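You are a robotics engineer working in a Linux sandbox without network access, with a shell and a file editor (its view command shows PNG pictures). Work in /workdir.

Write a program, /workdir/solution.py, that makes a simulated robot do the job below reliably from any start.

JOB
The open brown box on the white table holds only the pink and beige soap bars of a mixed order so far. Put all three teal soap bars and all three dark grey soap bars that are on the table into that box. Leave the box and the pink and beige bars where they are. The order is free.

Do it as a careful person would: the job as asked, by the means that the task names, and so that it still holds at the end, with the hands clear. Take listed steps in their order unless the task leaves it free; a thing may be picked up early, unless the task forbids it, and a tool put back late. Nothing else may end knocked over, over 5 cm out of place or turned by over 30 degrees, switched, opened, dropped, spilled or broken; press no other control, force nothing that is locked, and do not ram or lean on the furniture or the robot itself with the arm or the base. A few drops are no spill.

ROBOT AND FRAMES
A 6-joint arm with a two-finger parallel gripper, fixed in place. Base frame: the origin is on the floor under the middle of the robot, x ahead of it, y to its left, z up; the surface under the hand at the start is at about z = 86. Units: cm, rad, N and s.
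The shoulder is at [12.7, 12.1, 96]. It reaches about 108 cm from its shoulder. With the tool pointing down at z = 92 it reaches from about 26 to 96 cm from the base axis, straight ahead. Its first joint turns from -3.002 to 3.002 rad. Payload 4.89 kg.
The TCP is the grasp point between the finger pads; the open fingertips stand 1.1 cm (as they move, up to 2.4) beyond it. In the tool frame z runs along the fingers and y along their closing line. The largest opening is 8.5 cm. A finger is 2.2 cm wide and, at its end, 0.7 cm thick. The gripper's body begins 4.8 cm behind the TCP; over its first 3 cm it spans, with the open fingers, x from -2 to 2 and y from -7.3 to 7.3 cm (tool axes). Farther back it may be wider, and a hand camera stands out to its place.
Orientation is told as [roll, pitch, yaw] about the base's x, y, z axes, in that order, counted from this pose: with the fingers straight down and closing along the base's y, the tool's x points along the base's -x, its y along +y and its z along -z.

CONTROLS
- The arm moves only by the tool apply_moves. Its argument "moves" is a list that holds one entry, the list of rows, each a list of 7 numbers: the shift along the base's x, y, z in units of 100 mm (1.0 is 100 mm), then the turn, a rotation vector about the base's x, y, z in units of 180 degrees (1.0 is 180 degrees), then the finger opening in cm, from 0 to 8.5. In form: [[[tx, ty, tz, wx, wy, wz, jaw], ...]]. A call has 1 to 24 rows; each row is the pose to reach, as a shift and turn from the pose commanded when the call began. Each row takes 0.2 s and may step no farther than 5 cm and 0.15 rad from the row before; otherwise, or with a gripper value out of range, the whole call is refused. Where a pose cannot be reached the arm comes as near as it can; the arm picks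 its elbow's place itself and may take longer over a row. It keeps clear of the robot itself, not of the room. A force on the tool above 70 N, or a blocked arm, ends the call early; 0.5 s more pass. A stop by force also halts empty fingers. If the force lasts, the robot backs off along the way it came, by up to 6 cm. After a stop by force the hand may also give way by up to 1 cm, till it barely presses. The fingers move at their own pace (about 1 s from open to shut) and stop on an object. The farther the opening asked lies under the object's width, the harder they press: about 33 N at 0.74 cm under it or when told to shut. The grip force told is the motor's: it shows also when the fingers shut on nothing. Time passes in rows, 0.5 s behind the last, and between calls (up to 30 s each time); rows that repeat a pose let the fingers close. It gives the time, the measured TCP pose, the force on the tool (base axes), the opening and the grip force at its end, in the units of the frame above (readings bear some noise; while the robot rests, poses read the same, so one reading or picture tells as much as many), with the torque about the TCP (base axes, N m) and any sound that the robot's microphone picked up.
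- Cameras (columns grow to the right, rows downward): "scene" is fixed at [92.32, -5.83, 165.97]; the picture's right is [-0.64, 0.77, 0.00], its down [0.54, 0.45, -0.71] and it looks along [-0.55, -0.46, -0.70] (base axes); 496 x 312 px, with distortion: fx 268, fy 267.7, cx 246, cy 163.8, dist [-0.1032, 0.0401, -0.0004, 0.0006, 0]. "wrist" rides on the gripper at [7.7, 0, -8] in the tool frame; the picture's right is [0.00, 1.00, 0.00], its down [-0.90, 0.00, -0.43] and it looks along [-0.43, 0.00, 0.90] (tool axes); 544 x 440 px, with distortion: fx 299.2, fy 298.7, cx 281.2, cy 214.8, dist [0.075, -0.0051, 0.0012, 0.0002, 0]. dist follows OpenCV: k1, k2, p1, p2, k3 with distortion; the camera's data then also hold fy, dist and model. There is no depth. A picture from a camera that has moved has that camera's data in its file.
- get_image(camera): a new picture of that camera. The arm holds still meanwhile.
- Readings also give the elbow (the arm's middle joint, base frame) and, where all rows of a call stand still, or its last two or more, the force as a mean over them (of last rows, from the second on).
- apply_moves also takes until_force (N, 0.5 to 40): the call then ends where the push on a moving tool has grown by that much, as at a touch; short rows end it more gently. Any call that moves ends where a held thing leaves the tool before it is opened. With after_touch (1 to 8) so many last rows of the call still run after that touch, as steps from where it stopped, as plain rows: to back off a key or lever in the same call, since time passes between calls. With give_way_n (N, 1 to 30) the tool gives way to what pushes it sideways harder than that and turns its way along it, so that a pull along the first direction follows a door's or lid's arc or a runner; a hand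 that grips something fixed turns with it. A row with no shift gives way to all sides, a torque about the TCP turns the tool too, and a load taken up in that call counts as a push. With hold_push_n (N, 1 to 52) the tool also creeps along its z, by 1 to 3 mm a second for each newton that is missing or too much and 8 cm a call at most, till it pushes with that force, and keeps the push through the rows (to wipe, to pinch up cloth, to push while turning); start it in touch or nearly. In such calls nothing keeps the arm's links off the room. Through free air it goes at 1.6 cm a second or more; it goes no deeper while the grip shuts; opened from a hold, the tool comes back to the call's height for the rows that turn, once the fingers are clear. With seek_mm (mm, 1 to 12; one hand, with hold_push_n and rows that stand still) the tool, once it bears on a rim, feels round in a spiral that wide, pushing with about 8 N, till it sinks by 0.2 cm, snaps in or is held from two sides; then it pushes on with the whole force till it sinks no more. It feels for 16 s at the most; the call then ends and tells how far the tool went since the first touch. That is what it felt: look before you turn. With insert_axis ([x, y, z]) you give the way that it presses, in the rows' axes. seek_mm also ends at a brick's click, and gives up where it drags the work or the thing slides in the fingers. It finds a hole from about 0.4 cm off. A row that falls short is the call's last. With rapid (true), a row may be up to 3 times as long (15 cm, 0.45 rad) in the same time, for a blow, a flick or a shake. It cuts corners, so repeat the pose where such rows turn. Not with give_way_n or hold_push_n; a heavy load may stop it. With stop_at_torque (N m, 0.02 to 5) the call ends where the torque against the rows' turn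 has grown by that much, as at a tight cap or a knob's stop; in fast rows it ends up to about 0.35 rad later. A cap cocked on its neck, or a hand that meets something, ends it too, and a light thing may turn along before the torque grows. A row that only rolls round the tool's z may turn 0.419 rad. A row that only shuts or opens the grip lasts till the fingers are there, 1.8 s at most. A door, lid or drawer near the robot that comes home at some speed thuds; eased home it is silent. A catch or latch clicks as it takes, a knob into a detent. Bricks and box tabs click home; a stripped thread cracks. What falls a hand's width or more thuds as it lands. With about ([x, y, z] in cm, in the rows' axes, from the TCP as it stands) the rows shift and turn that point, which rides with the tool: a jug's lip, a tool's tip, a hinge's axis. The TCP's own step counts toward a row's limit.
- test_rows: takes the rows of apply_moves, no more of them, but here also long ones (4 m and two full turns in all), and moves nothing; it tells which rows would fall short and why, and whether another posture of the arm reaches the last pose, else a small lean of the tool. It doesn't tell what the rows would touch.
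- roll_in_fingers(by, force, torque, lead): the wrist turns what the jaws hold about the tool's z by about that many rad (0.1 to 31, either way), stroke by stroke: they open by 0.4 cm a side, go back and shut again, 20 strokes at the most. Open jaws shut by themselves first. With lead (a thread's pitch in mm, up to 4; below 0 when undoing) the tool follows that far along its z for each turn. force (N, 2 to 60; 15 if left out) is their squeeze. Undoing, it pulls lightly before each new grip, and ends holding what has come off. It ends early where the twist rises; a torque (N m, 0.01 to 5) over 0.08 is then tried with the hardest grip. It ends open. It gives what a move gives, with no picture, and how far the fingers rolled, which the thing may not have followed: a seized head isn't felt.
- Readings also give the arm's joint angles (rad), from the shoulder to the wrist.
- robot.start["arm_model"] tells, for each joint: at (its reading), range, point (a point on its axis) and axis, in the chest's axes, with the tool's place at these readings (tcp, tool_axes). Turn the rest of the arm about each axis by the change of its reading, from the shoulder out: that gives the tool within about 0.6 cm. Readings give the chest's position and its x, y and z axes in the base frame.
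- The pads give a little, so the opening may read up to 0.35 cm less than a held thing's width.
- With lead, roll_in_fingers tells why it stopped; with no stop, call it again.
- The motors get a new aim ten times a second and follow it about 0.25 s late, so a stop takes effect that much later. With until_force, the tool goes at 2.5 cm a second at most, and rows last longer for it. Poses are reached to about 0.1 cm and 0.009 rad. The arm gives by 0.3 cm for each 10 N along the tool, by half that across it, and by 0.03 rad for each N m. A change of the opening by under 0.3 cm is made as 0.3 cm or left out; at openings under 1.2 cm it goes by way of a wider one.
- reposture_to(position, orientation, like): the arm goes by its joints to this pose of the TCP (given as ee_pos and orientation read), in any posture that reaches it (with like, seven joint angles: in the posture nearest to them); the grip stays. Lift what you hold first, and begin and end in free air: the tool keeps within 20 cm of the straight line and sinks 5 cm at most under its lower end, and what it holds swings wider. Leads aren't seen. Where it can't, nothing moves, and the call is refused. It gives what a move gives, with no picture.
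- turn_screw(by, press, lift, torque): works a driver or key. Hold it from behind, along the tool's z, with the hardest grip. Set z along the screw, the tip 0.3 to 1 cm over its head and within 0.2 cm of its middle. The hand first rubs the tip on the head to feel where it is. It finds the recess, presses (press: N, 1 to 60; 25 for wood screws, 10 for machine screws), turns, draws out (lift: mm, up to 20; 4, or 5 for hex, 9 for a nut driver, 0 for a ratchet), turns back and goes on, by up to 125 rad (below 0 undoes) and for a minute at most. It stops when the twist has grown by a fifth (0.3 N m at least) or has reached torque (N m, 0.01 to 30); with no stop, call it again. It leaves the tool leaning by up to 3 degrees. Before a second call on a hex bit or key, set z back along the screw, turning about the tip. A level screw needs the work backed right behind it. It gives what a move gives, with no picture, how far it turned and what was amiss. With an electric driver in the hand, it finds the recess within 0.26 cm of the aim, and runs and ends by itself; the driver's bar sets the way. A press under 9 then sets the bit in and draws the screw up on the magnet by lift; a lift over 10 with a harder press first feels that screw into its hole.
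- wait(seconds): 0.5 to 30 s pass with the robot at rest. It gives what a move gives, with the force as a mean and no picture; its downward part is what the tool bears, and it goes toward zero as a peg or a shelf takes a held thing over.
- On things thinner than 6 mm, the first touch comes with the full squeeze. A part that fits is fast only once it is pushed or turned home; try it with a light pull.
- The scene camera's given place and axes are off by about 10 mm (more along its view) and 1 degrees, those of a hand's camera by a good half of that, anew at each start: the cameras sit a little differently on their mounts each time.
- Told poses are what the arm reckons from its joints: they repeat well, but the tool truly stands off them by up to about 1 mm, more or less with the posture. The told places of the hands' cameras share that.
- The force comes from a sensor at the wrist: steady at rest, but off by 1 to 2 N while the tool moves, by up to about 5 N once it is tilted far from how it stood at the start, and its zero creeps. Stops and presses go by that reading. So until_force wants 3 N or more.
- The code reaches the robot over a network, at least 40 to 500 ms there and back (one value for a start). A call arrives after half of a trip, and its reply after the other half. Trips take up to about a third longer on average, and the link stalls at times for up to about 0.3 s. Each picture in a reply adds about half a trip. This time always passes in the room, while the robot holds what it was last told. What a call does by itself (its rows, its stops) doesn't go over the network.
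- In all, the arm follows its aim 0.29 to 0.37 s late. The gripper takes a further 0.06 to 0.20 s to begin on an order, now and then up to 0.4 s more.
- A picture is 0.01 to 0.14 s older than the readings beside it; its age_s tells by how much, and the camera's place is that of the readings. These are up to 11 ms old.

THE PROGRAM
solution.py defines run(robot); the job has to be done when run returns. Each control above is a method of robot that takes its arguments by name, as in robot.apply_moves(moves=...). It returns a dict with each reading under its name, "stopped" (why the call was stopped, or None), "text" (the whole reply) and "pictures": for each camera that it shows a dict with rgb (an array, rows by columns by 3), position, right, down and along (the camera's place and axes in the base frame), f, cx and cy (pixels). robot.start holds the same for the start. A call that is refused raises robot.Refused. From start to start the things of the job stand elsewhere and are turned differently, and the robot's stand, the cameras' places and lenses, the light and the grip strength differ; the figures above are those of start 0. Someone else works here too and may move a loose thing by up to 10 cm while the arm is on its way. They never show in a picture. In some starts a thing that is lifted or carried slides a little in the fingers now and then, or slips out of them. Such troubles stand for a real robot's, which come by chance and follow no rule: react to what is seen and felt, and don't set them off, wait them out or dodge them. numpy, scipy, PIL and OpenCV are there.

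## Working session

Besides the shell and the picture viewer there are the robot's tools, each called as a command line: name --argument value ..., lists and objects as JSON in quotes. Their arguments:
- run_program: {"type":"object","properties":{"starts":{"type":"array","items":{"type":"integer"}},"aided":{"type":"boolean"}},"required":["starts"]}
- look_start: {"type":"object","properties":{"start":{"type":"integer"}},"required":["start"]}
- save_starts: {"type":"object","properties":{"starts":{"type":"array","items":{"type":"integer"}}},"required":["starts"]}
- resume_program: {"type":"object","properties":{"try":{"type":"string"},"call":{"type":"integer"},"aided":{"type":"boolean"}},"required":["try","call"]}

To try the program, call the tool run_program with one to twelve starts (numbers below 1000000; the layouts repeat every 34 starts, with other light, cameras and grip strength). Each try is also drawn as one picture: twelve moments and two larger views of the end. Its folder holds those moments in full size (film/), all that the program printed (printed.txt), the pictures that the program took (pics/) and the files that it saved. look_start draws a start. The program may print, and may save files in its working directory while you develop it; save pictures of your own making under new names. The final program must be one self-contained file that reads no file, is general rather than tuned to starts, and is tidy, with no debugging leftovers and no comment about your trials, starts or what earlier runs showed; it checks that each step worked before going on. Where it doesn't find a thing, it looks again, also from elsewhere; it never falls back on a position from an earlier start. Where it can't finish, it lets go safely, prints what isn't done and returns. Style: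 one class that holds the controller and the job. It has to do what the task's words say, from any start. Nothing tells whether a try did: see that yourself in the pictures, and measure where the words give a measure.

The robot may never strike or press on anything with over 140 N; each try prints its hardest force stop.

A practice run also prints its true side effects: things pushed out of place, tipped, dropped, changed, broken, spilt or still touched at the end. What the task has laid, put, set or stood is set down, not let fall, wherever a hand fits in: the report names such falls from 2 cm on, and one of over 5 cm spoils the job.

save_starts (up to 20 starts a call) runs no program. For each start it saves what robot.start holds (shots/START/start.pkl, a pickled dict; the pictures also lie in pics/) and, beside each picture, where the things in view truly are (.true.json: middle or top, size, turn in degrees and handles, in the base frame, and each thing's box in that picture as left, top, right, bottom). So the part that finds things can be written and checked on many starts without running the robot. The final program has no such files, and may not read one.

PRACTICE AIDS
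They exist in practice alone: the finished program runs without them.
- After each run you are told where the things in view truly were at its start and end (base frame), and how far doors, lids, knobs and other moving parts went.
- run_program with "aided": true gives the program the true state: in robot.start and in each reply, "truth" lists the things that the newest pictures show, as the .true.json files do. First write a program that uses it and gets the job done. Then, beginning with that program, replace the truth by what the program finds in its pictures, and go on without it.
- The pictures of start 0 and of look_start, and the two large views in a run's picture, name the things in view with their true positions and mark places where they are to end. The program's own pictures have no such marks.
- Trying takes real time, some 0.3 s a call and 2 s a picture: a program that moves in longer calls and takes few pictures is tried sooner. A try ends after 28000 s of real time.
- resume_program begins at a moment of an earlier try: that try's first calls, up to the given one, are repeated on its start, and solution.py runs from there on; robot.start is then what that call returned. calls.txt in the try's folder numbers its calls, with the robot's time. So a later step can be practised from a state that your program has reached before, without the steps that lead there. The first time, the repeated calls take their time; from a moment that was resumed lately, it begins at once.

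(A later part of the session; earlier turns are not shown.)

View /workdir/tmp/a.png

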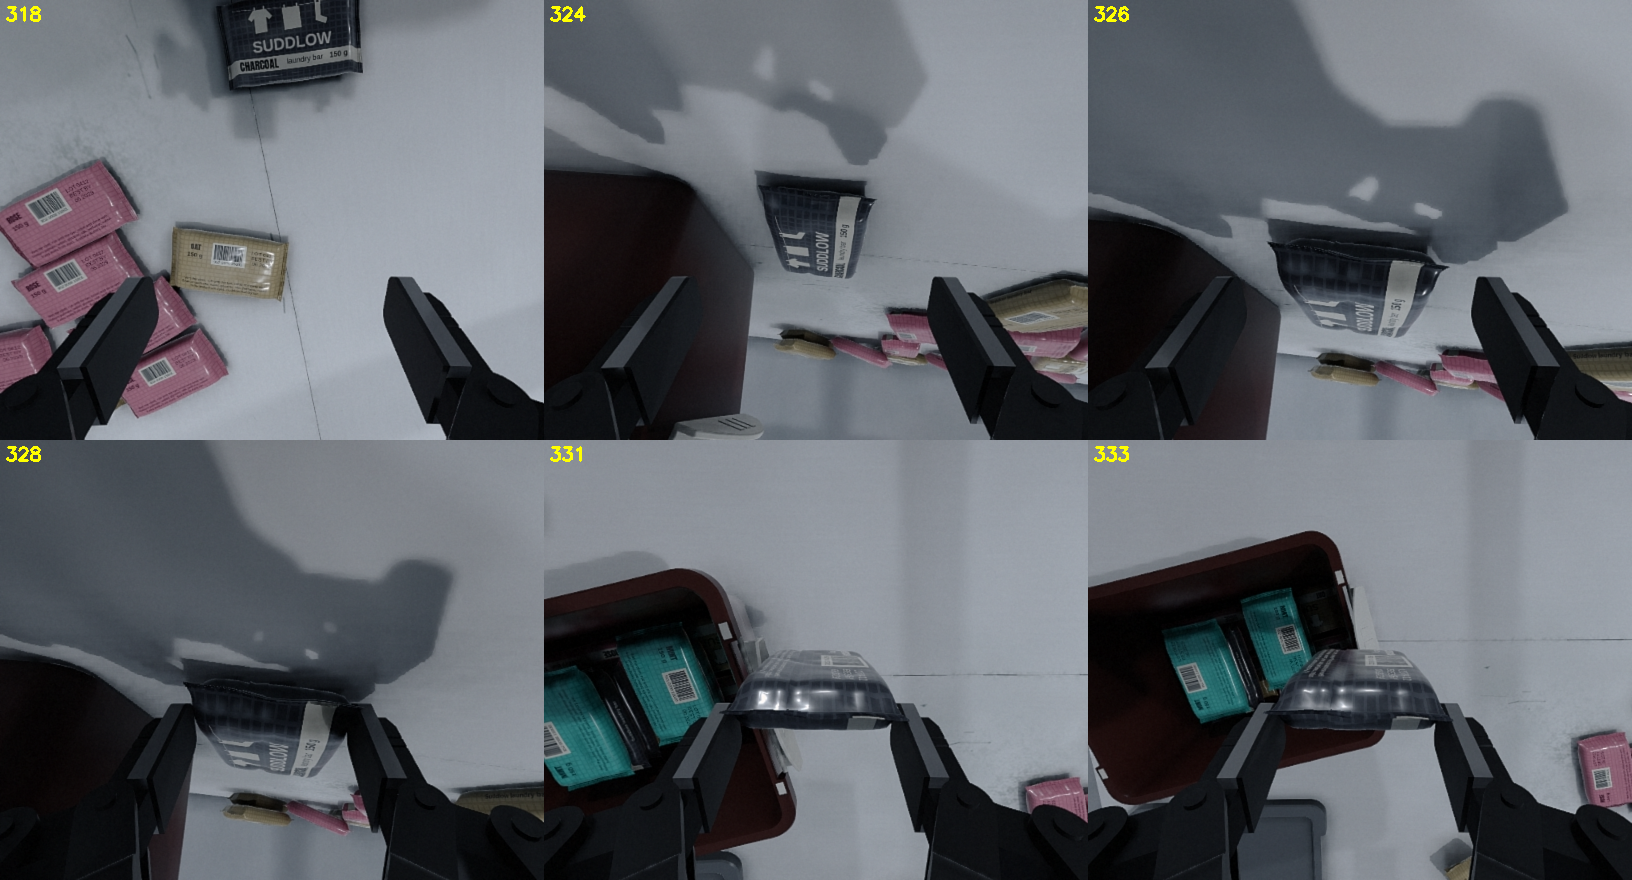

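```bash
cd /workdir && wc -l packer.py dev.py && sed -n 1,380p packer.py
```

```text
 1091 packer.py
   61 dev.py
 1152 total
"""Puts the teal and the dark grey soap bars from the table into the open brown box.

The hand camera surveys the table and calibrates its own mount. Each bar is then measured by
stereo from close by, gripped across its width, checked in the hand and set down by touch on
the lowest free place in the box. Lengths are in cm, angles in rad, all in the base frame.
"""
import itertools
from types import SimpleNamespace as Record

import cv2
import numpy as np
from scipy import ndimage
from scipy.optimize import least_squares, minimize
from scipy.spatial.transform import Rotation

ORDER = {"teal": 3, "dark grey": 3}
TABLE = 86.0
BAR = np.array([11.5, 6.1, 2.1])
FACE = np.dstack(np.meshgrid(np.linspace(-4.3, 4.3, 44), np.linspace(-2.3, 2.3, 24), 1.0))

# The box: height of the rim, and half sizes of the rim outside, the mouth and the floor inside.
RIM = TABLE + 14.0
BOX_RIM = np.array([14.25, 10.45])
BOX_MOUTH = np.array([13.2, 9.4])
BOX_FLOOR = np.array([11.9, 8.0])
STACK_OFFSET = 4.2

# The hand: its pose for zero angles, the camera's place, the open fingers in the picture.
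DOWN = np.diag([-1.0, 1.0, -1.0])
CAMERA, CAMERA_AXIS = np.array([7.7, 0.0, -8.0]), np.array([-0.43, 0.0, 0.9])
FINGERS_IN_VIEW = [
    [(0, 335), (30, 330), (100, 245), (165, 243), (175, 310), (115, 440), (0, 440)],
    [(544, 335), (525, 330), (455, 245), (385, 243), (375, 310), (435, 440), (544, 440)],
]
OPEN, GRIP = 8.5, 4.8
STAND_RADIUS = 21.0
TRAVEL_HEIGHT = RIM + 6.0
UP = np.array([0.0, 0.0, 1.0])


class SoapPacker:
    """Arm control, vision and the job."""

    class Setback(Exception):
        """A step did not work; the job looks again and goes on."""

    def __init__(self, robot):
        self.robot = robot
        self.state = robot.start
        self.jaw = OPEN
        model, chest = robot.start["arm_model"], np.array(robot.start["chest position"])
        self.joints = [i for i, (low, high) in enumerate(model["range"]) if high > low]
        self.home = Record(
            angles=np.array(model["at"])[self.joints], limits=np.array(model["range"])[self.joints],
            points=np.array(model["point"])[self.joints] + chest, axes=np.array(model["axis"])[self.joints],
            p=np.array(model["tcp"]) + chest, R=np.array(model["tool_axes"]).T)
        self.mount = None
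        self.white = None
        self.box = None
        self.box_lost = True
        self.pile = None
        self.held = None
        self.way_out = []
        self.under_way = None
        self.on_table = []
        self.packed = dict.fromkeys(ORDER, 0)

    # ------------------------------------------------------------------ geometry

    @staticmethod
    def turn(yaw=0.0, pitch=0.0, roll=0.0):
        return Rotation.from_euler("xyz", [roll, pitch, yaw]).as_matrix()

    @staticmethod
    def wrap(angle):
        return (angle + np.pi) % (2 * np.pi) - np.pi

    @staticmethod
    def block(x, y, z, step):
        """Points that fill a cuboid given by three ranges."""
        axes = [np.linspace(a, b, int(np.ceil(abs(b - a) / step)) + 1) for a, b in (x, y, z)]
        return np.stack(np.meshgrid(*axes), -1).reshape(-1, 3)

    @staticmethod
    def tip_reach(opening):
        """How far the fingertips stand beyond the TCP; their links swing forward as they shut."""
        return np.sqrt(5.71 ** 2 - (3.76 - (OPEN - opening) / 2) ** 2) - 3.2

    def finger_points(self, opening):
        tip, inner = self.tip_reach(opening), opening / 2
        side = np.vstack([
            self.block((-1.1, 1.1), (inner, inner + 0.7), (tip - 1.5, tip), 0.55),
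            self.block((-1.1, 1.1), (inner, inner + 1.3), (tip - 3.0, tip - 1.8), 1.2),
            self.block((-2.0, 2.0), (inner, inner + 2.2), (tip - 3.3, tip - 3.3), 1.2)])
        return np.vstack([side, side * [1, -1, 1]])

    def body_points(self):
        """The hand behind the fingers: links, palm, flange, the block on its back and the camera."""
        ring = np.array([(3.9 * np.cos(a), 4.3 * np.sin(a), z) for z in (-7, -10, -13, -16, -19)
                         for a in np.linspace(0, 2 * np.pi, 12, endpoint=False)])
        return np.vstack([
            self.block((-2, 2), (-7.3, 7.3), (-7.8, -4.0), 2.1), ring,
            self.block((-6.0, -6.0), (-2, 2), (-11.6, -6.8), 2.0),
            self.block((6.8, 9.0), (-1.5, 1.5), (-7.4, -7.4), 1.5),
            self.block((9.9, 9.9), (-1.5, 1.5), (-10.8, -9.0), 1.5)])

    def bar_points(self):
        return self.block(*[(-size / 2, size / 2) for size in BAR], 2.1)

    def box_gap(self, points, inside=False):
        """Distance of points from the box, for points that belong outside or inside its walls."""
        local = (points - self.box.p) @ self.box.R
        xy, z = np.abs(local[..., :2]), points[..., 2]

        def beyond(half, radius):
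            q = xy - half + radius
            return np.linalg.norm(np.maximum(q, 0), axis=-1) + np.minimum(q.max(-1), 0) - radius

        def solid(sideways, upward):
            return np.hypot(np.maximum(sideways, 0), np.maximum(upward, 0)) + np.minimum(np.maximum(sideways, upward), 0)

        share = np.clip((z - TABLE) / (RIM - TABLE), 0, 1)[..., None]
        wall = beyond(BOX_FLOOR + (BOX_MOUTH - BOX_FLOOR) * share, 1.5)
        if inside:
            return solid(-wall, z - RIM)
        lip = solid(beyond(BOX_RIM, 2.0), np.abs(z - RIM + 1.0) - 1.0)
        latches = solid(beyond(np.array([16.7, 5.8]), 1.0), np.abs(z - RIM + 2.0) - 2.0)
        return np.minimum(solid(wall - 0.3, z - RIM), np.minimum(lip, latches))

    # ------------------------------------------------------------------ the arm

    @property
    def p(self):
        return np.array(self.state["ee_pos"])

    @property
    def R(self):
        return Rotation.from_euler("xyz", self.state["orientation"]).as_matrix() @ DOWN

    def bearing(self, p):
        return np.arctan2(p[1] - self.home.points[0, 1], p[0] - self.home.points[0, 0])

    @staticmethod
    def lean_and_yaw(R):
        """Splits a tool orientation into a lean (rotation vector) and a yaw before it."""
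        axis = np.cross(UP, -R[:, 2])
        lean = axis * np.arccos(np.clip(-R[2, 2], -1, 1)) / max(np.linalg.norm(axis), 1e-9)
        level = Rotation.from_rotvec(-lean).as_matrix() @ R @ DOWN
        return lean, np.arctan2(level[1, 0], level[0, 0])

    def forward(self, angles):
        """Tool pose, and the points and axes of the joints, at these joint angles."""
        home, R, shift, points, axes = self.home, np.eye(3), np.zeros(3), [], []
        turns = Rotation.from_rotvec(home.axes * (angles - home.angles)[:, None]).as_matrix()
        for turn, point, axis in zip(turns, home.points, home.axes):
            points.append(R @ point + shift)
            axes.append(R @ axis)
            shift, R = shift + R @ (point - turn @ point), R @ turn
        return R @ home.p + shift, R @ home.R, np.array(points), np.array(axes)

    def inverse(self, p, R, bend=0.25):
        """Joint angles for a tool pose with the elbow still bent, or None if it is out of reach."""
        angles = self.home.angles.copy()
        angles[0] += self.wrap(self.bearing(p) - self.bearing(self.home.p))
        angles[5] = self.wrap(angles[0] - self.lean_and_yaw(R)[1])
        for _ in range(25):
            at, facing, points, axes = self.forward(angles)
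            error = np.r_[(p - at) / 30, Rotation.from_matrix(R @ facing.T).as_rotvec()]
            if np.linalg.norm(error) < 1e-3:
                angles[5] = self.wrap(angles[5])
                room = np.minimum(angles - self.home.limits[:, 0], self.home.limits[:, 1] - angles)
                return angles if room.min() > 0.08 and angles[2] > bend else None
            jacobian = np.vstack([np.cross(axes, at - points).T / 30, axes.T])
            step = jacobian.T @ np.linalg.solve(jacobian @ jacobian.T + 3e-4 * np.eye(6), error)
            angles = angles + step * min(1.0, 0.4 / np.abs(step).max())
        return None

    def within_reach(self, p, R):
        """The nearest reachable pose in free air: the tool leans outward, then draws inward."""
        bearing = self.bearing(p)
        outward = np.array([np.cos(bearing), np.sin(bearing), 0.0])
        for k in range(30):
            lean = Rotation.from_rotvec(np.cross(outward, UP) * min(0.05 * k, 0.3)).as_matrix()
            pose = p - outward * max(k - 4, 0) * 0.8, lean @ R
            if self.inverse(*pose, bend=0.35) is not None:
                return pose
        raise self.Setback("a pose is out of reach")

    def between(self, start, goal, step, eased=True):
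        """Poses along a straight line; the hand turns the way round that its last joint allows."""
        (lean0, yaw0), (lean1, yaw1) = self.lean_and_yaw(start[1]), self.lean_and_yaw(goal[1])
        spin = self.wrap(yaw1 - yaw0)
        ends = [self.inverse(*pose, bend=0.0) for pose in (start, goal)]
        if ends[0] is not None and ends[1] is not None:
            by_joints = (ends[1][0] - ends[1][5]) - (ends[0][0] - ends[0][5])
            spin = by_joints + self.wrap(spin - by_joints)
        count = max(np.linalg.norm(goal[0] - start[0]) / step, np.linalg.norm(np.r_[lean1 - lean0, spin]) / 0.125, 1)
        shares = np.linspace(0, 1, int(np.ceil(count * (1.25 if eased else 1))) + 1)[1:]
        if eased:
            shares = 0.55 * shares + 0.45 * (1 - np.cos(np.pi * shares)) / 2
        return [(start[0] + s * (goal[0] - start[0]),
                 Rotation.from_rotvec(lean0 + s * (lean1 - lean0)).as_matrix() @ self.turn(yaw0 + s * spin) @ DOWN)
                for s in shares]

    def path(self, goals, step=4.5, start=None):
        poses = [start or (self.p, self.R)]
        for goal in goals:
            poses += self.between(poses[-1], goal, step)
        return poses[1:]

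    def rows(self, poses):
        p0, R0 = self.p, self.R
        return [[*map(float, np.r_[(p - p0) / 10, Rotation.from_matrix(R @ R0.T).as_rotvec() / np.pi]), float(self.jaw)]
                for p, R in poses]

    def follow(self, poses, touch=None):
        """Runs through poses. True if the last was reached, False after a touch or a row out of reach."""
        guard = {"until_force": touch} if touch else {}
        for first in range(0, len(poses), 22):
            part = poses[first:first + 22]
            self.state = self.robot.apply_moves(moves=[self.rows(part + part[-1:])], **guard)
            if self.held and not self.gripping():
                self.release()
                raise self.Setback("the bar has slipped out of the fingers")
            if self.state["stopped"] and not touch:
                raise self.Setback(self.state["stopped"])
            if self.state["stopped"] or "out of reach" in self.state["text"]:
                return False
        return True

    def feel_to(self, p, R, gentle=1.2):
        """A straight move that ends at a touch and slows down over its last stretch."""
        start = self.p
        distance = np.linalg.norm(p - start)
        marks = np.r_[np.arange(distance, gentle, -0.5)[1:], np.arange(min(gentle, distance), 0, -0.15)[1:], 0]
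        return self.follow([(p + (start - p) * mark / max(distance, 1e-6), R) for mark in marks], touch=4.5)

    def route(self, p, R):
        """Waypoints to a pose, by way of a height that clears the box."""
        goals = []
        if self.p[2] < TRAVEL_HEIGHT - 1.5:
            goals.append(self.within_reach(np.r_[self.p[:2], TRAVEL_HEIGHT], self.R))
        if p[2] < TRAVEL_HEIGHT - 1.5:
            goals.append(self.within_reach(np.r_[p[:2], TRAVEL_HEIGHT], R))
        return goals + [(p, R)]

    def travel(self, p, R):
        """Goes to a pose; the stretch down past the box's height ends at a touch. True if it got there."""
        goals, step = self.route(p, R), 3.5 if self.held else 4.5
        if p[2] >= TRAVEL_HEIGHT - 1.5:
            return self.follow(self.path(goals, step))
        if not self.follow(self.path(goals[:-1], step)):
            return False
        self.way_out = [goals[-2]]
        return self.follow(self.path(goals[-1:], 1.0), touch=8.0)

    def back_out(self):
        """Leaves the box or the heap by the way the hand came in."""
        self.follow(self.path([pose for pose in self.way_out[::-1] if pose[0][2] > self.p[2]], step=2.0))
        self.way_out = []

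    def allowed(self, poses):
        """Asks the controller whether the arm gets through these poses without meeting itself."""
        picks = np.unique(np.linspace(0, len(poses) - 1, 24).round().astype(int))
        return "would fall short" not in self.robot.test_rows(moves=[self.rows([poses[i] for i in picks])])

    def set_jaw(self, opening):
        self.jaw = opening
        self.state = self.robot.apply_moves(moves=[[[0, 0, 0, 0, 0, 0, float(opening)]] * 3])

    def gripping(self):
        return BAR[1] - 0.7 < self.state["width"] < BAR[1] + 0.7

    # ------------------------------------------------------------------ pictures

    def view_of(self, picture, hidden=()):
        """An undistorted picture with its camera; `hidden` are polygons of it that are not to be used."""
        K = np.array([[picture["f"], 0, picture["cx"]], [0, picture.get("fy", picture["f"]), picture["cy"]], [0, 0, 1]])
        dist = np.array(picture.get("dist", np.zeros(5)), float)
        usable = np.full(picture["rgb"].shape[:2], 255, np.uint8)
        for polygon in hidden:
            cv2.fillPoly(usable, [np.array(polygon, np.int32)], 0)
        R = Rotation.from_matrix(np.column_stack([picture[k] for k in ("right", "down", "along")])).as_matrix()
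        return Record(rgb=cv2.undistort(np.ascontiguousarray(picture["rgb"]), K, dist).astype(np.float32),
                      usable=cv2.undistort(usable, K, dist) > 250, K=K, R=R, p=np.array(picture["position"], float))

    def look(self):
        """A picture from the hand. A held bar is first located in it, then masked out."""
        view = self.view_of(self.robot.get_image(camera="wrist")["pictures"]["wrist"], FINGERS_IN_VIEW)
        if self.mount is not None:
            self.correct(view)
        if self.held:
            bar = Record(p=self.p + self.R @ self.held.p, R=self.R @ self.held.R, print=self.held.print)
            found = self.match_print(view, bar, (2.8, 0.01, 1.2, 0, 0.48, 0.01))
            if found.likeness > 0.45:
                bar, self.held.p, self.held.R = found, (found.p - self.p) @ self.R, self.R.T @ found.R
            view.usable &= ~self.outline(view, self.bar_points() @ bar.R.T + bar.p, 8)
            view.usable[min(y for _, y in FINGERS_IN_VIEW[0]) - 15:] = False
        return view

    def correct(self, view):
        view.p = view.p + view.R @ self.mount[:3]
        view.R = view.R @ Rotation.from_rotvec(self.mount[3:]).as_matrix()

    @staticmethod
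    def project(view, points):
        pixels = (points - view.p) @ view.R @ view.K.T
        return (pixels[..., :2] / np.maximum(pixels[..., 2:], 1e-3)).astype(np.float32)

    @staticmethod
    def rays(view, pixels):
        rays = np.concatenate([pixels, np.ones_like(pixels[..., :1])], -1) @ np.linalg.inv(view.K).T @ view.R.T
        return rays / np.linalg.norm(rays, axis=-1, keepdims=True)

    @staticmethod
    def plane_to_picture(view, z):
        return view.K @ view.R.T @ (np.diag([1.0, 1.0, z]) - np.outer(view.p, UP))

    @staticmethod
    def table_colour(views):
        pixels = np.vstack([view.rgb[view.usable][::17] for view in views])
        low, high = np.percentile(pixels.min(1), [60, 90])
        return np.median(pixels[(pixels.min(1) >= low) & (pixels.min(1) <= high)], axis=0)

    @staticmethod
    def shades(rgb, white):
        """Brightness against the table, and the excess of red and of blue over green."""
        r, g, b = np.moveaxis(rgb / white, -1, 0)
        return (r + g + b) / 3, (r - g) / (r + g + 0.06), (b - g) / (b + g + 0.06)

    def evidence(self, rgb, colour):
        """1 for the wrapper's colour, a little for white print and glare, -1 for other colours."""
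        light, red, blue = self.shades(rgb, self.white)
        plain = (np.abs(red) < 0.1) & (blue > -0.07)
        own = red < -0.14 if colour == "teal" else plain & (light < 0.52)
        return np.where(own, 1.0, np.where(plain | (red < 0) & (colour == "teal"), np.where(light > 0.45, 0.3, -0.3), -1.0))

    def brownness(self, view, white):
        """1 for the colour of the box, 0 for other dark things, -1 for light ones."""
        light, red, _ = self.shades(cv2.GaussianBlur(view.rgb, (0, 0), 1.0), white)
        return np.where(light < 0.42, np.where((red > 0.1) | (light < 0.1), 1.0, 0.0), -1.0)

    def calibrate(self, views):
        """Finds the hand camera's error on its mount: rays to one feature from two views must meet."""
        sift, matcher, pairs = cv2.SIFT_create(1500, contrastThreshold=0.02), cv2.BFMatcher(), []
        features = []
        for view in views:
            grey = (np.sqrt(view.rgb.mean(2) / 255) * 255).astype(np.uint8)
            points, looks = sift.detectAndCompute(grey, cv2.erode(view.usable.astype(np.uint8), np.ones((7, 7))))
            pixels = np.array([point.pt for point in points]).reshape(-1, 2) - 0.25
            features.append((self.rays(view, pixels) @ view.R, looks))
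        for i, j in itertools.combinations(range(len(views)), 2):
            if min(len(features[i][0]), len(features[j][0])) > 1 and np.linalg.norm(views[i].p - views[j].p) > 3:
                pairs += [(i, j, *features[i][0][best.queryIdx], *features[j][0][best.trainIdx])
                          for best, second in matcher.knnMatch(features[i][1], features[j][1], k=2)
                          if best.distance < 0.8 * second.distance]
        places, axes = np.array([view.p for view in views]), np.array([view.R for view in views])

        def meeting(pairs, mount):
            i, j = pairs[:, 0].astype(int), pairs[:, 1].astype(int)
            p, R = places + axes @ mount[:3], axes @ Rotation.from_rotvec(mount[3:]).as_matrix()
            a, b = np.einsum("nij,nj->ni", R[i], pairs[:, 2:5]), np.einsum("nij,nj->ni", R[j], pairs[:, 5:8])
            normal, base = np.cross(a, b), p[j] - p[i]
            size = np.maximum(np.linalg.norm(normal, axis=1), 1e-6)
            reach = (np.cross(base, b) * normal).sum(1) / size ** 2
            miss = (base * normal).sum(1) / size / np.maximum(1.4 * reach, 1.0)
            return p[i, 2] + reach * a[:, 2], miss * views[0].K[0, 0]

        mount, spread = np.zeros(6), np.array([0.5] * 3 + [0.01] * 3)
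        pairs = np.array(pairs).reshape(-1, 8)
        height, miss = meeting(pairs, mount)
        pairs = pairs[(np.abs(miss) < 15) & (height > TABLE - 4) & (height < RIM + 3)]
        for pixels in (4.0, 1.5, 0.6):
            def residuals(mount):
                miss = meeting(pairs, mount)[1] / pixels
                return np.r_[np.sign(miss) * np.sqrt(np.log1p(miss ** 2)), mount / spread]
            mount = least_squares(residuals, mount, x_scale=spread, max_nfev=20).x
        self.mount = mount
        for view in views:
            self.correct(view)
```

```bash
cd /workdir && sed -n 380,760p packer.py
```

```text
            self.correct(view)

    # ------------------------------------------------------------------ stereo

    @staticmethod
    def smoothed(cost, small=0.1, large=1.5):
        """Semi-global smoothing of a cost volume (rows, columns, heights)."""
        total = np.zeros_like(cost)
        for axis, way in itertools.product((0, 1), (1, -1)):
            running = 0
            for line, out in zip(np.moveaxis(cost, axis, 0)[::way], np.moveaxis(total, axis, 0)[::way]):
                running = running + line
                out += running
                running -= running.min(1, keepdims=True)
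                carried = np.minimum(running, large)
                carried[:, 1:] = np.minimum(carried[:, 1:], running[:, :-1] + small)
                carried[:, :-1] = np.minimum(carried[:, :-1], running[:, 1:] + small)
                running = carried
        return total

    def heights_in(self, view, others, levels):
        """The height of what each pixel shows, by sweeping level planes through the other views."""
        def mean(image):
            return cv2.blur(image, (7, 7))

        heights = np.full(view.usable.shape, np.nan, np.float32)
        x, y, w, h = cv2.boundingRect(view.wanted.astype(np.uint8))
        if min(w, h) < 10:
            return heights
        detail, red, blue, _ = cv2.split(view.layers[y:y + h, x:x + w])
        energy = mean(detail * detail) + 0.004
        cost = np.empty((h, w, len(levels)), np.float32)
        for k, z in enumerate(levels):
            to_plane = np.linalg.inv(self.plane_to_picture(view, z)) @ [[1, 0, x], [0, 1, y], [0, 0, 1]]
            agreement = seen = 0
            for other in others:
                detail2, red2, blue2, usable = cv2.split(cv2.warpPerspective(
                    other.layers, self.plane_to_picture(other, z) @ to_plane, (w, h),
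                    flags=cv2.INTER_LINEAR | cv2.WARP_INVERSE_MAP))
                alike = np.maximum(mean(detail * detail2), 0) / np.sqrt(energy * (mean(detail2 * detail2) + 0.004))
                agreement += usable * (alike - np.minimum(np.abs(red - red2) + np.abs(blue - blue2), 2) / 4)
                seen += usable
            cost[..., k] = 0.04 * min(1, abs(z - TABLE)) - agreement / (0.7 * seen + 0.3 * len(others))
        best = np.clip(self.smoothed(cost).argmin(2), 1, len(levels) - 2)
        below, at, above = (np.take_along_axis(cost, best[..., None] + k, 2)[..., 0] for k in (-1, 0, 1))
        between = np.clip((below - above) / np.maximum(2 * (below + above - 2 * at), 1e-3), -0.5, 0.5)
        heights[y:y + h, x:x + w] = levels[best] + between * (levels[-1] - levels[-2])
        heights[~view.wanted] = np.nan
        return heights

    def outline(self, view, points, margin=0):
        """The part of a picture that a convex body covers."""
        mask = np.zeros(view.usable.shape, np.uint8)
        points = points[(points - view.p) @ view.R[:, 2] > 2]
        if len(points) > 2:
            cv2.fillConvexPoly(mask, cv2.convexHull(self.project(view, points)).round().astype(np.int32), 1)
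        return cv2.dilate(mask, np.ones((2 * margin + 1,) * 2)) > 0

    def box_body(self, top, bottom):
        return np.vstack([self.block((-half[0], half[0]), (-half[1], half[1]), (z, z), 3.0)
                          for half, z in ((top, RIM), (bottom, TABLE))]) @ self.box.R.T + self.box.p

    def point_cloud(self, views, top, step, region=None, in_box=False):
        """Coloured points that three views agree on, outside the box or inside it."""
        levels = np.r_[0.0, TABLE - np.array([12, 9, 6.5, 4.5, 3, 1.8]), np.arange(TABLE - 0.6, top, step)]
        for view in views:
            usable = view.usable
            if not in_box:
                usable = usable & ~self.outline(view, self.box_body(BOX_RIM, BOX_FLOOR), 2)
            view.wanted = usable if region is None else usable & self.outline(view, region)
            root = np.sqrt(cv2.GaussianBlur(view.rgb, (0, 0), 0.7) + 4)
            grey = root.mean(2)
            view.layers = np.dstack([grey - cv2.GaussianBlur(grey, (0, 0), 4), root[..., 0] - root[..., 1],
                                     root[..., 2] - root[..., 1], usable.astype(np.float32)])
        for view in views:
            others = sorted(views, key=lambda other: np.linalg.norm(other.p - view.p)
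                            + 15 * np.linalg.norm(other.R[:, 2] - view.R[:, 2]))[1:4]
            view.heights = self.heights_in(view, others, levels)
        points, colours = [], []
        for view in views:
            rays = self.rays(view, np.dstack(np.indices(view.usable.shape, float)[::-1]))
            found = view.p + rays * ((np.nan_to_num(view.heights) - view.p[2]) / np.minimum(rays[..., 2], -0.05))[..., None]
            votes = sum(np.abs(cv2.remap(other.heights, self.project(other, found), None, cv2.INTER_NEAREST,
                                         borderValue=np.nan) - view.heights) < 2.2 * step for other in views)
            good = (votes >= 3) & (view.heights > TABLE - 1)
            points.append(found[good])
            colours.append(cv2.GaussianBlur(view.rgb, (0, 0), 0.7)[good])
        return Record(points=np.vstack(points), rgb=np.vstack(colours))

    def look_from_around(self, centre, yaw, height):
        """Four pictures from a little apart, all looking down on one place."""
        self.jaw, views = GRIP if self.held else OPEN, []
        R = self.turn(yaw, 0.2) @ DOWN
        for offset in ((-3.0, -4.0, 0), (-2.0, 4.0, 0), (3.0, 3.0, 0), (2.5, -2.5, 0)):
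            p = centre + self.turn(yaw) @ offset - R @ CAMERA
            self.travel(*self.within_reach(np.r_[p[:2], height], R))
            views.append(self.look())
        return views

    @staticmethod
    def raster(points, values, corner, cell, shape):
        """Per cell, the mean value of the topmost points; NaN where there are none."""
        ij = np.round((points[:, :2] - corner) / cell).astype(int)
        inside = ((ij >= 0) & (ij < shape[::-1])).all(1)
        index, z, values = ij[inside, 1] * shape[1] + ij[inside, 0], points[inside, 2], values[inside]
        top = np.full(shape[0] * shape[1], -np.inf)
        np.maximum.at(top, index, z)
        upper = z > top[index] - 0.8
        count = np.bincount(index[upper], minlength=top.size)
        total = np.bincount(index[upper], values[upper], top.size)
        return np.where(count > 0, total / np.maximum(count, 1), np.nan).reshape(shape)

    def height_map(self, points, centre, half=17.0, cell=0.15):
        size = int(2 * half / cell)
        z = self.raster(points, points[:, 2], centre[:2] - half, cell, (size, size))
        missing = np.isnan(z)
        missing |= cv2.blur((~missing).astype(np.float32), (7, 7)) < 0.4
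        if missing.all():
            raise self.Setback("the pictures give no heights")
        distance, nearest = ndimage.distance_transform_edt(missing, return_indices=True)
        z = np.where(distance * cell < 2.0, z[tuple(nearest)], TABLE)
        z = np.maximum(ndimage.grey_erosion(cv2.medianBlur(z.astype(np.float32), 5), size=3), TABLE)
        return Record(z=z, corner=centre[:2] - half, cell=cell, widened={})

    @staticmethod
    def disc(radius, cell):
        return cv2.getStructuringElement(cv2.MORPH_ELLIPSE, (2 * int(round(radius / cell)) + 1,) * 2)

    def height_under(self, ground, points, margin=0.0):
        """The greatest height within `margin` of each point."""
        if margin not in ground.widened:
            ground.widened[margin] = cv2.dilate(ground.z, self.disc(margin, ground.cell))
        ij = np.clip(np.round((points[..., :2] - ground.corner) / ground.cell).astype(int), 0, len(ground.z) - 1)
        return ground.widened[margin][ij[..., 1], ij[..., 0]]

    # ------------------------------------------------------------------ finding things

    @staticmethod
    def best_rectangle(image, cell, half, angles, depth, ring, ring_weight, allowed=None):
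        """Score, middle and angle of the rectangle with most of `image` just inside and least outside."""
        reach = int(np.ceil((np.linalg.norm(half) + ring) / cell))
        y, x = np.mgrid[-reach:reach + 1, -reach:reach + 1] * cell
        image, best = np.nan_to_num(image).astype(np.float32), (-np.inf,)
        for angle in angles:
            c, s = np.cos(angle), np.sin(angle)
            out = np.maximum(np.abs(c * x + s * y) - half[0], np.abs(c * y - s * x) - half[1])
            inner = np.clip(0.5 - out / cell, 0, 1)
            band, around = inner * (out > -depth), (1 - inner) * (out < ring)
            kernel = (band - ring_weight * around) / band.sum()
            score = cv2.filter2D(image, -1, kernel.astype(np.float32), borderType=cv2.BORDER_CONSTANT)
            if allowed is not None:
                score[~allowed] = -np.inf
            _, peak, _, place = cv2.minMaxLoc(score)
            if peak > best[0]:
                best = peak, np.array(place) * cell, angle
        return best

    def find_box(self, views, white, centre, reach):
        """The box's rim as a brown outline at its height, within `reach` of `centre`."""
        def search(centre, reach, cell, angles):
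            size, corner = int(2 * (reach + 20) / cell), centre[:2] - reach - 20
            total = seen = 0
            for view in views:
                to_picture = self.plane_to_picture(view, RIM) @ [[cell, 0, corner[0]], [0, cell, corner[1]], [0, 0, 1]]
                ahead = np.dstack([*np.indices((size, size))[::-1], np.ones((size, size))]) @ to_picture[2] > 1
                value, usable = cv2.split(cv2.warpPerspective(
                    np.dstack([self.brownness(view, white) * view.usable, view.usable]).astype(np.float32),
                    to_picture, (size, size), flags=cv2.INTER_LINEAR | cv2.WARP_INVERSE_MAP))
                total, seen = total + value * ahead, seen + usable * ahead
            near = np.linalg.norm(np.dstack(np.indices((size, size))) * cell - reach - 20, axis=2) <= reach
            score, place, yaw = self.best_rectangle(total / np.maximum(seen, 1), cell, BOX_RIM, angles, 1.6, 1.5, 1.0, near)
            return Record(p=np.r_[corner + place, 0.0], R=self.turn(yaw), yaw=yaw, score=score)

        rough = search(centre, reach, 0.5, np.radians(np.arange(0, 180, 4)))
        return search(rough.p, 1.5, 0.1, rough.yaw + np.radians(np.arange(-4, 4.1, 0.5)))

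    def box_in_place(self, view):
        """Whether every side of the rim that the picture shows lies where it is expected."""
        brown, sides = np.where(view.usable, self.brownness(view, self.white), np.nan).astype(np.float32), []
        for axis, sign in itertools.product((0, 1), (1, -1)):
            lines = np.full((2, 40, 3), RIM)
            lines[..., axis] = sign * (BOX_RIM[axis] + np.array([[-0.7], [0.7]]))
            lines[..., 1 - axis] = np.linspace(-1, 1, 40) * (BOX_RIM[1 - axis] - 2)
            inner, outer = cv2.remap(brown, self.project(view, lines @ self.box.R.T + self.box.p), None,
                                     cv2.INTER_NEAREST, borderValue=np.nan)
            if np.isfinite(inner - outer).sum() >= 6:
                sides.append(np.nanmean(inner - outer))
        return len(sides) >= 2 and min(sides) > 0.7

    @staticmethod
    def face_through(points, normal=None, middle=None):
        """Middle and upward normal of the plane that most points lie in."""
        if normal is None:
            picks = points[np.random.default_rng(0).integers(len(points), size=(150, 3))]
            normals = np.cross(picks[:, 1] - picks[:, 0], picks[:, 2] - picks[:, 0])
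            normals /= np.maximum(np.linalg.norm(normals, axis=1, keepdims=True), 1e-9)
            sample = points[::len(points) // 1500 + 1]
            support = (np.abs(sample @ normals.T - (picks[:, 0] * normals).sum(1)) < 0.3).sum(0) * (np.abs(normals[:, 2]) > 0.3)
            normal, middle = normals[support.argmax()], picks[support.argmax(), 0]
        for scale in (0.4, 0.3, 0.2, 0.2):
            weight = 1 / (1 + ((points - middle) @ normal / scale) ** 2) ** 2
            middle = weight @ points / weight.sum()
            normal = np.linalg.eigh((points - middle).T * weight @ (points - middle))[1][:, 0]
        return middle, normal * np.sign(normal[2])

    def fit_bar(self, cloud, colour, seed, cell):
        """Fits a bar's upper face to the points round a seed: first its plane, then its outline."""
        near = np.linalg.norm(cloud.points[:, :2] - seed, axis=1) < 12
        points, rgb = cloud.points[near], cloud.rgb[near]
        value = np.where(points[:, 2] > TABLE + 0.5, self.evidence(rgb, colour), -1.0)
        face = points[(value > 0) & (np.linalg.norm(points[:, :2] - seed, axis=1) < 2.5)]
        if len(face) < 30:
            return None
        middle, normal = self.face_through(face)
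        along, angles, size = np.array([1.0, 0, 0]), np.arange(0, 180, 5), int(24 / cell)
        close = np.linalg.norm(np.dstack(np.indices((size, size))) * cell - 12, axis=2) < 4.5
        for _ in range(3):
            across = np.cross(normal, along) / np.linalg.norm(np.cross(normal, along))
            R = np.column_stack([np.cross(across, normal), across, normal])
            local = (points - middle) @ R
            in_face = np.where(np.abs(local[:, 2] + 0.4) < 1.15, value, np.minimum(value, 0) - 0.3)
            image = self.raster(local, in_face, np.array([-12, -12]), cell, (size, size))
            score, place, angle = self.best_rectangle(image, cell, BAR[:2] / 2, np.radians(angles), 9, 0.8, 0.7, close)
            centre, R = middle + R[:, :2] @ (place - 12), R @ self.turn(angle)
            local = (points - centre) @ R
            top = (np.abs(local) < [4.0, 2.2, 0.8]).all(1) & (value > -1)
            if top.sum() < 30:
                return None
            middle, normal = self.face_through(points[top], normal, middle)
            middle = centre - normal * ((centre - middle) @ normal)
            along, angles = R[:, 0], np.arange(-6, 6.1, 1)
        on_top = (np.abs(local) < [5.2, 2.7, 0.6]).all(1)
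        p = middle - normal * (BAR[2] / 2 - 0.05)
        across = np.cross(normal, along) / np.linalg.norm(np.cross(normal, along))
        R = np.column_stack([np.cross(across, normal), across, normal])
        dim, bright = np.percentile(rgb[top].mean(1), [25, 95]) + 5
        return Record(colour=colour, p=p, R=R, score=score, own=np.mean(value[on_top] == 1), contrast=bright / dim)

    @staticmethod
    def plausible(bar):
        """Whether a fit has a bar's outline, colour and height; a dark one must also show white print."""
        return (bar.score > 0.4 and bar.own > 0.3 and TABLE + 0.3 < bar.p[2] < TABLE + 7
                and np.linalg.norm(bar.p[:2]) > STAND_RADIUS and (bar.colour == "teal" or bar.contrast > 1.5))

    def find_bars(self, cloud, cell):
        """All teal and dark grey bars in a point cloud, the best seen first."""
        bars = []
        if len(cloud.points) < 100:
            return bars
        corner = cloud.points[:, :2].min(0)
        shape = tuple((np.ptp(cloud.points[:, :2], axis=0)[::-1] / 0.4).astype(int) + 2)
        cells = np.dstack(np.indices(shape)[::-1]) * 0.4 + corner
        for colour in ORDER:
            own = (self.evidence(cloud.rgb, colour) == 1) & (cloud.points[:, 2] > TABLE + 0.9)
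            cover = np.nan_to_num(self.raster(cloud.points, own.astype(float), corner, 0.4, shape))
            for _ in range(14):
                density = cv2.GaussianBlur(cover, (0, 0), 4.0, borderType=cv2.BORDER_CONSTANT)
                if density.max() < 0.22:
                    break
                seed = cells.reshape(-1, 2)[density.argmax()]
                cover[np.linalg.norm(cells - seed, axis=2) < 2.5] = 0
                bar = self.fit_bar(cloud, colour, seed, cell)
                if bar and self.plausible(bar):
                    cover[(np.abs((cells - bar.p[:2]) @ bar.R[:2, :2]) < BAR[:2] / 2 + 0.3).all(2)] = 0
                    bars.append(bar)
        bars.sort(key=lambda bar: -bar.score)
        return [bar for k, bar in enumerate(bars) if all(np.linalg.norm(bar.p - better.p) > 3.5 or bar.colour != better.colour
                                                         for better in bars[:k])]

    def print_reader(self, view, p):
        """A function that reads the fine pattern, free of shading, on the upper face of bars at poses near p."""
        scale = view.K[0, 0] / np.linalg.norm(p + UP - view.p)
        grey = np.log(view.rgb.mean(2) + 10)
        fine = cv2.GaussianBlur(grey, (0, 0), 0.09 * scale) - cv2.GaussianBlur(grey, (0, 0), 0.4 * scale)
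        pattern = (np.tanh(fine / 0.1) * view.usable).astype(np.float32)

        def read(p, R):
            return cv2.remap(pattern, self.project(view, FACE.reshape(-1, 3) @ R.transpose(0, 2, 1) + p[:, None]),
                             None, cv2.INTER_LINEAR)
        return read

    def learn_print(self, bar, views, turns=(0.0,)):
        """Notes a bar's print. Of `turns` about its normal it takes the one that squares the print's lines up."""
        frames = np.array([bar.R @ self.turn(turn) for turn in turns])
        prints = np.mean([self.print_reader(view, bar.p)(bar.p[None], frames) for view in views], axis=0)
        grids = prints.reshape(-1, *FACE.shape[:2])
        best = np.argmax(grids.mean(1).var(1) + grids.mean(2).var(1))
        bar.R, bar.print = frames[best], prints[best]

    def match_print(self, view, bar, ranges):
        """Looks for a bar near its known pose, within `ranges` of shifts along and turns about its axes."""
        read = self.print_reader(view, bar.p)

        def poses(moves):
            return bar.p + moves[:, :3] @ bar.R.T, bar.R @ Rotation.from_rotvec(moves[:, 3:]).as_matrix()

        def likeness(moves):
            seen = read(*poses(moves))
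            return seen @ bar.print / np.sqrt((seen ** 2).sum(1) * ((seen != 0) @ bar.print ** 2) + 1e3)

        steps, free = np.array([0.2, 0.2, 0.3, 0.08, 0.08, 0.05]), np.array(ranges) > 0
        moves = np.array(list(itertools.product(*[np.arange(-int(r / s), int(r / s) + 1) * s for r, s in zip(ranges, steps)])))
        best = moves[np.concatenate([likeness(part) for part in np.array_split(moves, len(moves) // 300 + 1)]).argmax()]
        for share in (0.5, 0.25, 0.12):
            for _ in range(4):
                moves = best + share * steps * list(itertools.product(*[(0, -1, 1) if f else (0,) for f in free]))
                best = moves[likeness(moves).argmax()]
        p, R = poses(best[None])
        return Record(p=p[0], R=R[0], move=best, likeness=likeness(best[None])[0])

    def middle_of_teal(self, views, white, otherwise):
        """Roughly where the teal bars lie, from their colour alone."""
        spots = []
        for view in views:
            _, red, blue = self.shades(view.rgb, white)
            teal = cv2.erode(((red < -0.2) & (blue < 0.03) & view.usable).astype(np.uint8), np.ones((3, 3)))
            rays = self.rays(view, np.argwhere(teal)[:, ::-1].astype(float))
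            spots.append(view.p + rays * ((TABLE + 3 - view.p[2]) / np.minimum(rays[:, 2:], -0.01)))
        spots = np.vstack(spots)
        spots = spots[np.abs(np.linalg.norm(spots[:, :2], axis=1) - 62) < 42]
        return np.median(spots, axis=0) if len(spots) > 20 else otherwise

    def bearings_of_work(self):
        """The span of directions in which the fixed camera shows the box and the teal bars."""
        view = self.view_of(self.robot.get_image(camera="scene")["pictures"]["scene"])
        white = self.table_colour([view])
        box = self.find_box([view], white, self.home.p, 65)
        places = box.p if box.score > 0.5 else self.p, self.middle_of_teal([view], white, self.p)
        return np.sort([self.bearing(place) for place in places])

    def camera_side(self):
        """1 or -1: to which side of the arm the hand is turned just now."""
        return np.sign(self.wrap(self.lean_and_yaw(self.R)[1] - self.bearing(self.p))) or 1

    def look_aslant(self, centre):
        """Pictures of one place with the hand tilted in many ways, as the calibration needs them."""
        views, side = [], self.camera_side()
        for pitch, lean in ((-0.35, 0.0), (-0.2, 0.3), (0.1, 0.6), (0.55, 0.6), (0.85, 0.3), (0.85, -0.05), (0.3, 0.1)):
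            R = self.turn(self.bearing(centre) + side * np.pi / 2, pitch, -side * lean) @ DOWN
            p, axis = centre - R @ CAMERA, R @ CAMERA_AXIS
            self.travel(*self.within_reach(p + axis * (TRAVEL_HEIGHT - p[2]) / axis[2], R))
            views.append(self.look())
        return views

    def survey(self, span):
        """Sweeps the hand camera over the table, far out and near, and finds the box and the bars."""
        self.jaw, views = OPEN, []
        low, high = span[0] - 0.2, span[1] + 0.25
        way = 1 if abs(self.bearing(self.p) - low) < abs(self.bearing(self.p) - high) else -1
        side = self.camera_side()
        for radius, lean in ((68.0, 0.17), (48.0, -0.12)):
            for bearing in np.linspace(low, high, int((high - low) * radius / 10) + 2)[::way]:
                outward = np.array([np.cos(bearing), np.sin(bearing), 0.0])
                R = self.turn(bearing + side * np.pi / 2, 0.2, -side * lean) @ DOWN
                p = self.home.points[0] + radius * outward + 6 * side * np.cross(UP, outward)
                self.travel(*self.within_reach(np.r_[p[:2], RIM + 20], R))
                views.append(self.look())
            way, side = -way, -side
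        if self.mount is None:
            self.white = self.table_colour(views)
            middle = np.r_[np.mean([view.p for view in views], axis=0)[:2], TABLE]
            self.calibrate(views + self.look_aslant(self.middle_of_teal(views, self.white, middle)))
        self.note_box(self.find_box(views, self.white, np.mean([view.p for view in views], axis=0), 55))
        bars = self.find_bars(self.point_cloud(views, TABLE + 9, 0.35), 0.3)
        self.on_table = [self.entry(bar.colour, bar.p, doubtful=bar.score < 0.6) for bar in bars if self.box_gap(bar.p) > 0]

    @staticmethod
    def entry(colour, p, doubtful=False):
        """A bar that is still to be packed, with the tries that it has cost."""
        return Record(colour=colour, p=p, tries=2 * doubtful, failed=[])

    def note_box(self, box):
        """Takes on a new pose of the box, with its axes pointing as before."""
        if box.score < (0.35 if self.held else 0.6):
            self.box_lost = True
            raise self.Setback("the box is not seen")
        if self.box is not None:
            box.yaw = self.box.yaw + self.wrap(2 * (box.yaw - self.box.yaw)) / 2
            box.R = self.turn(box.yaw)
        self.box, self.box_lost = box, False
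```

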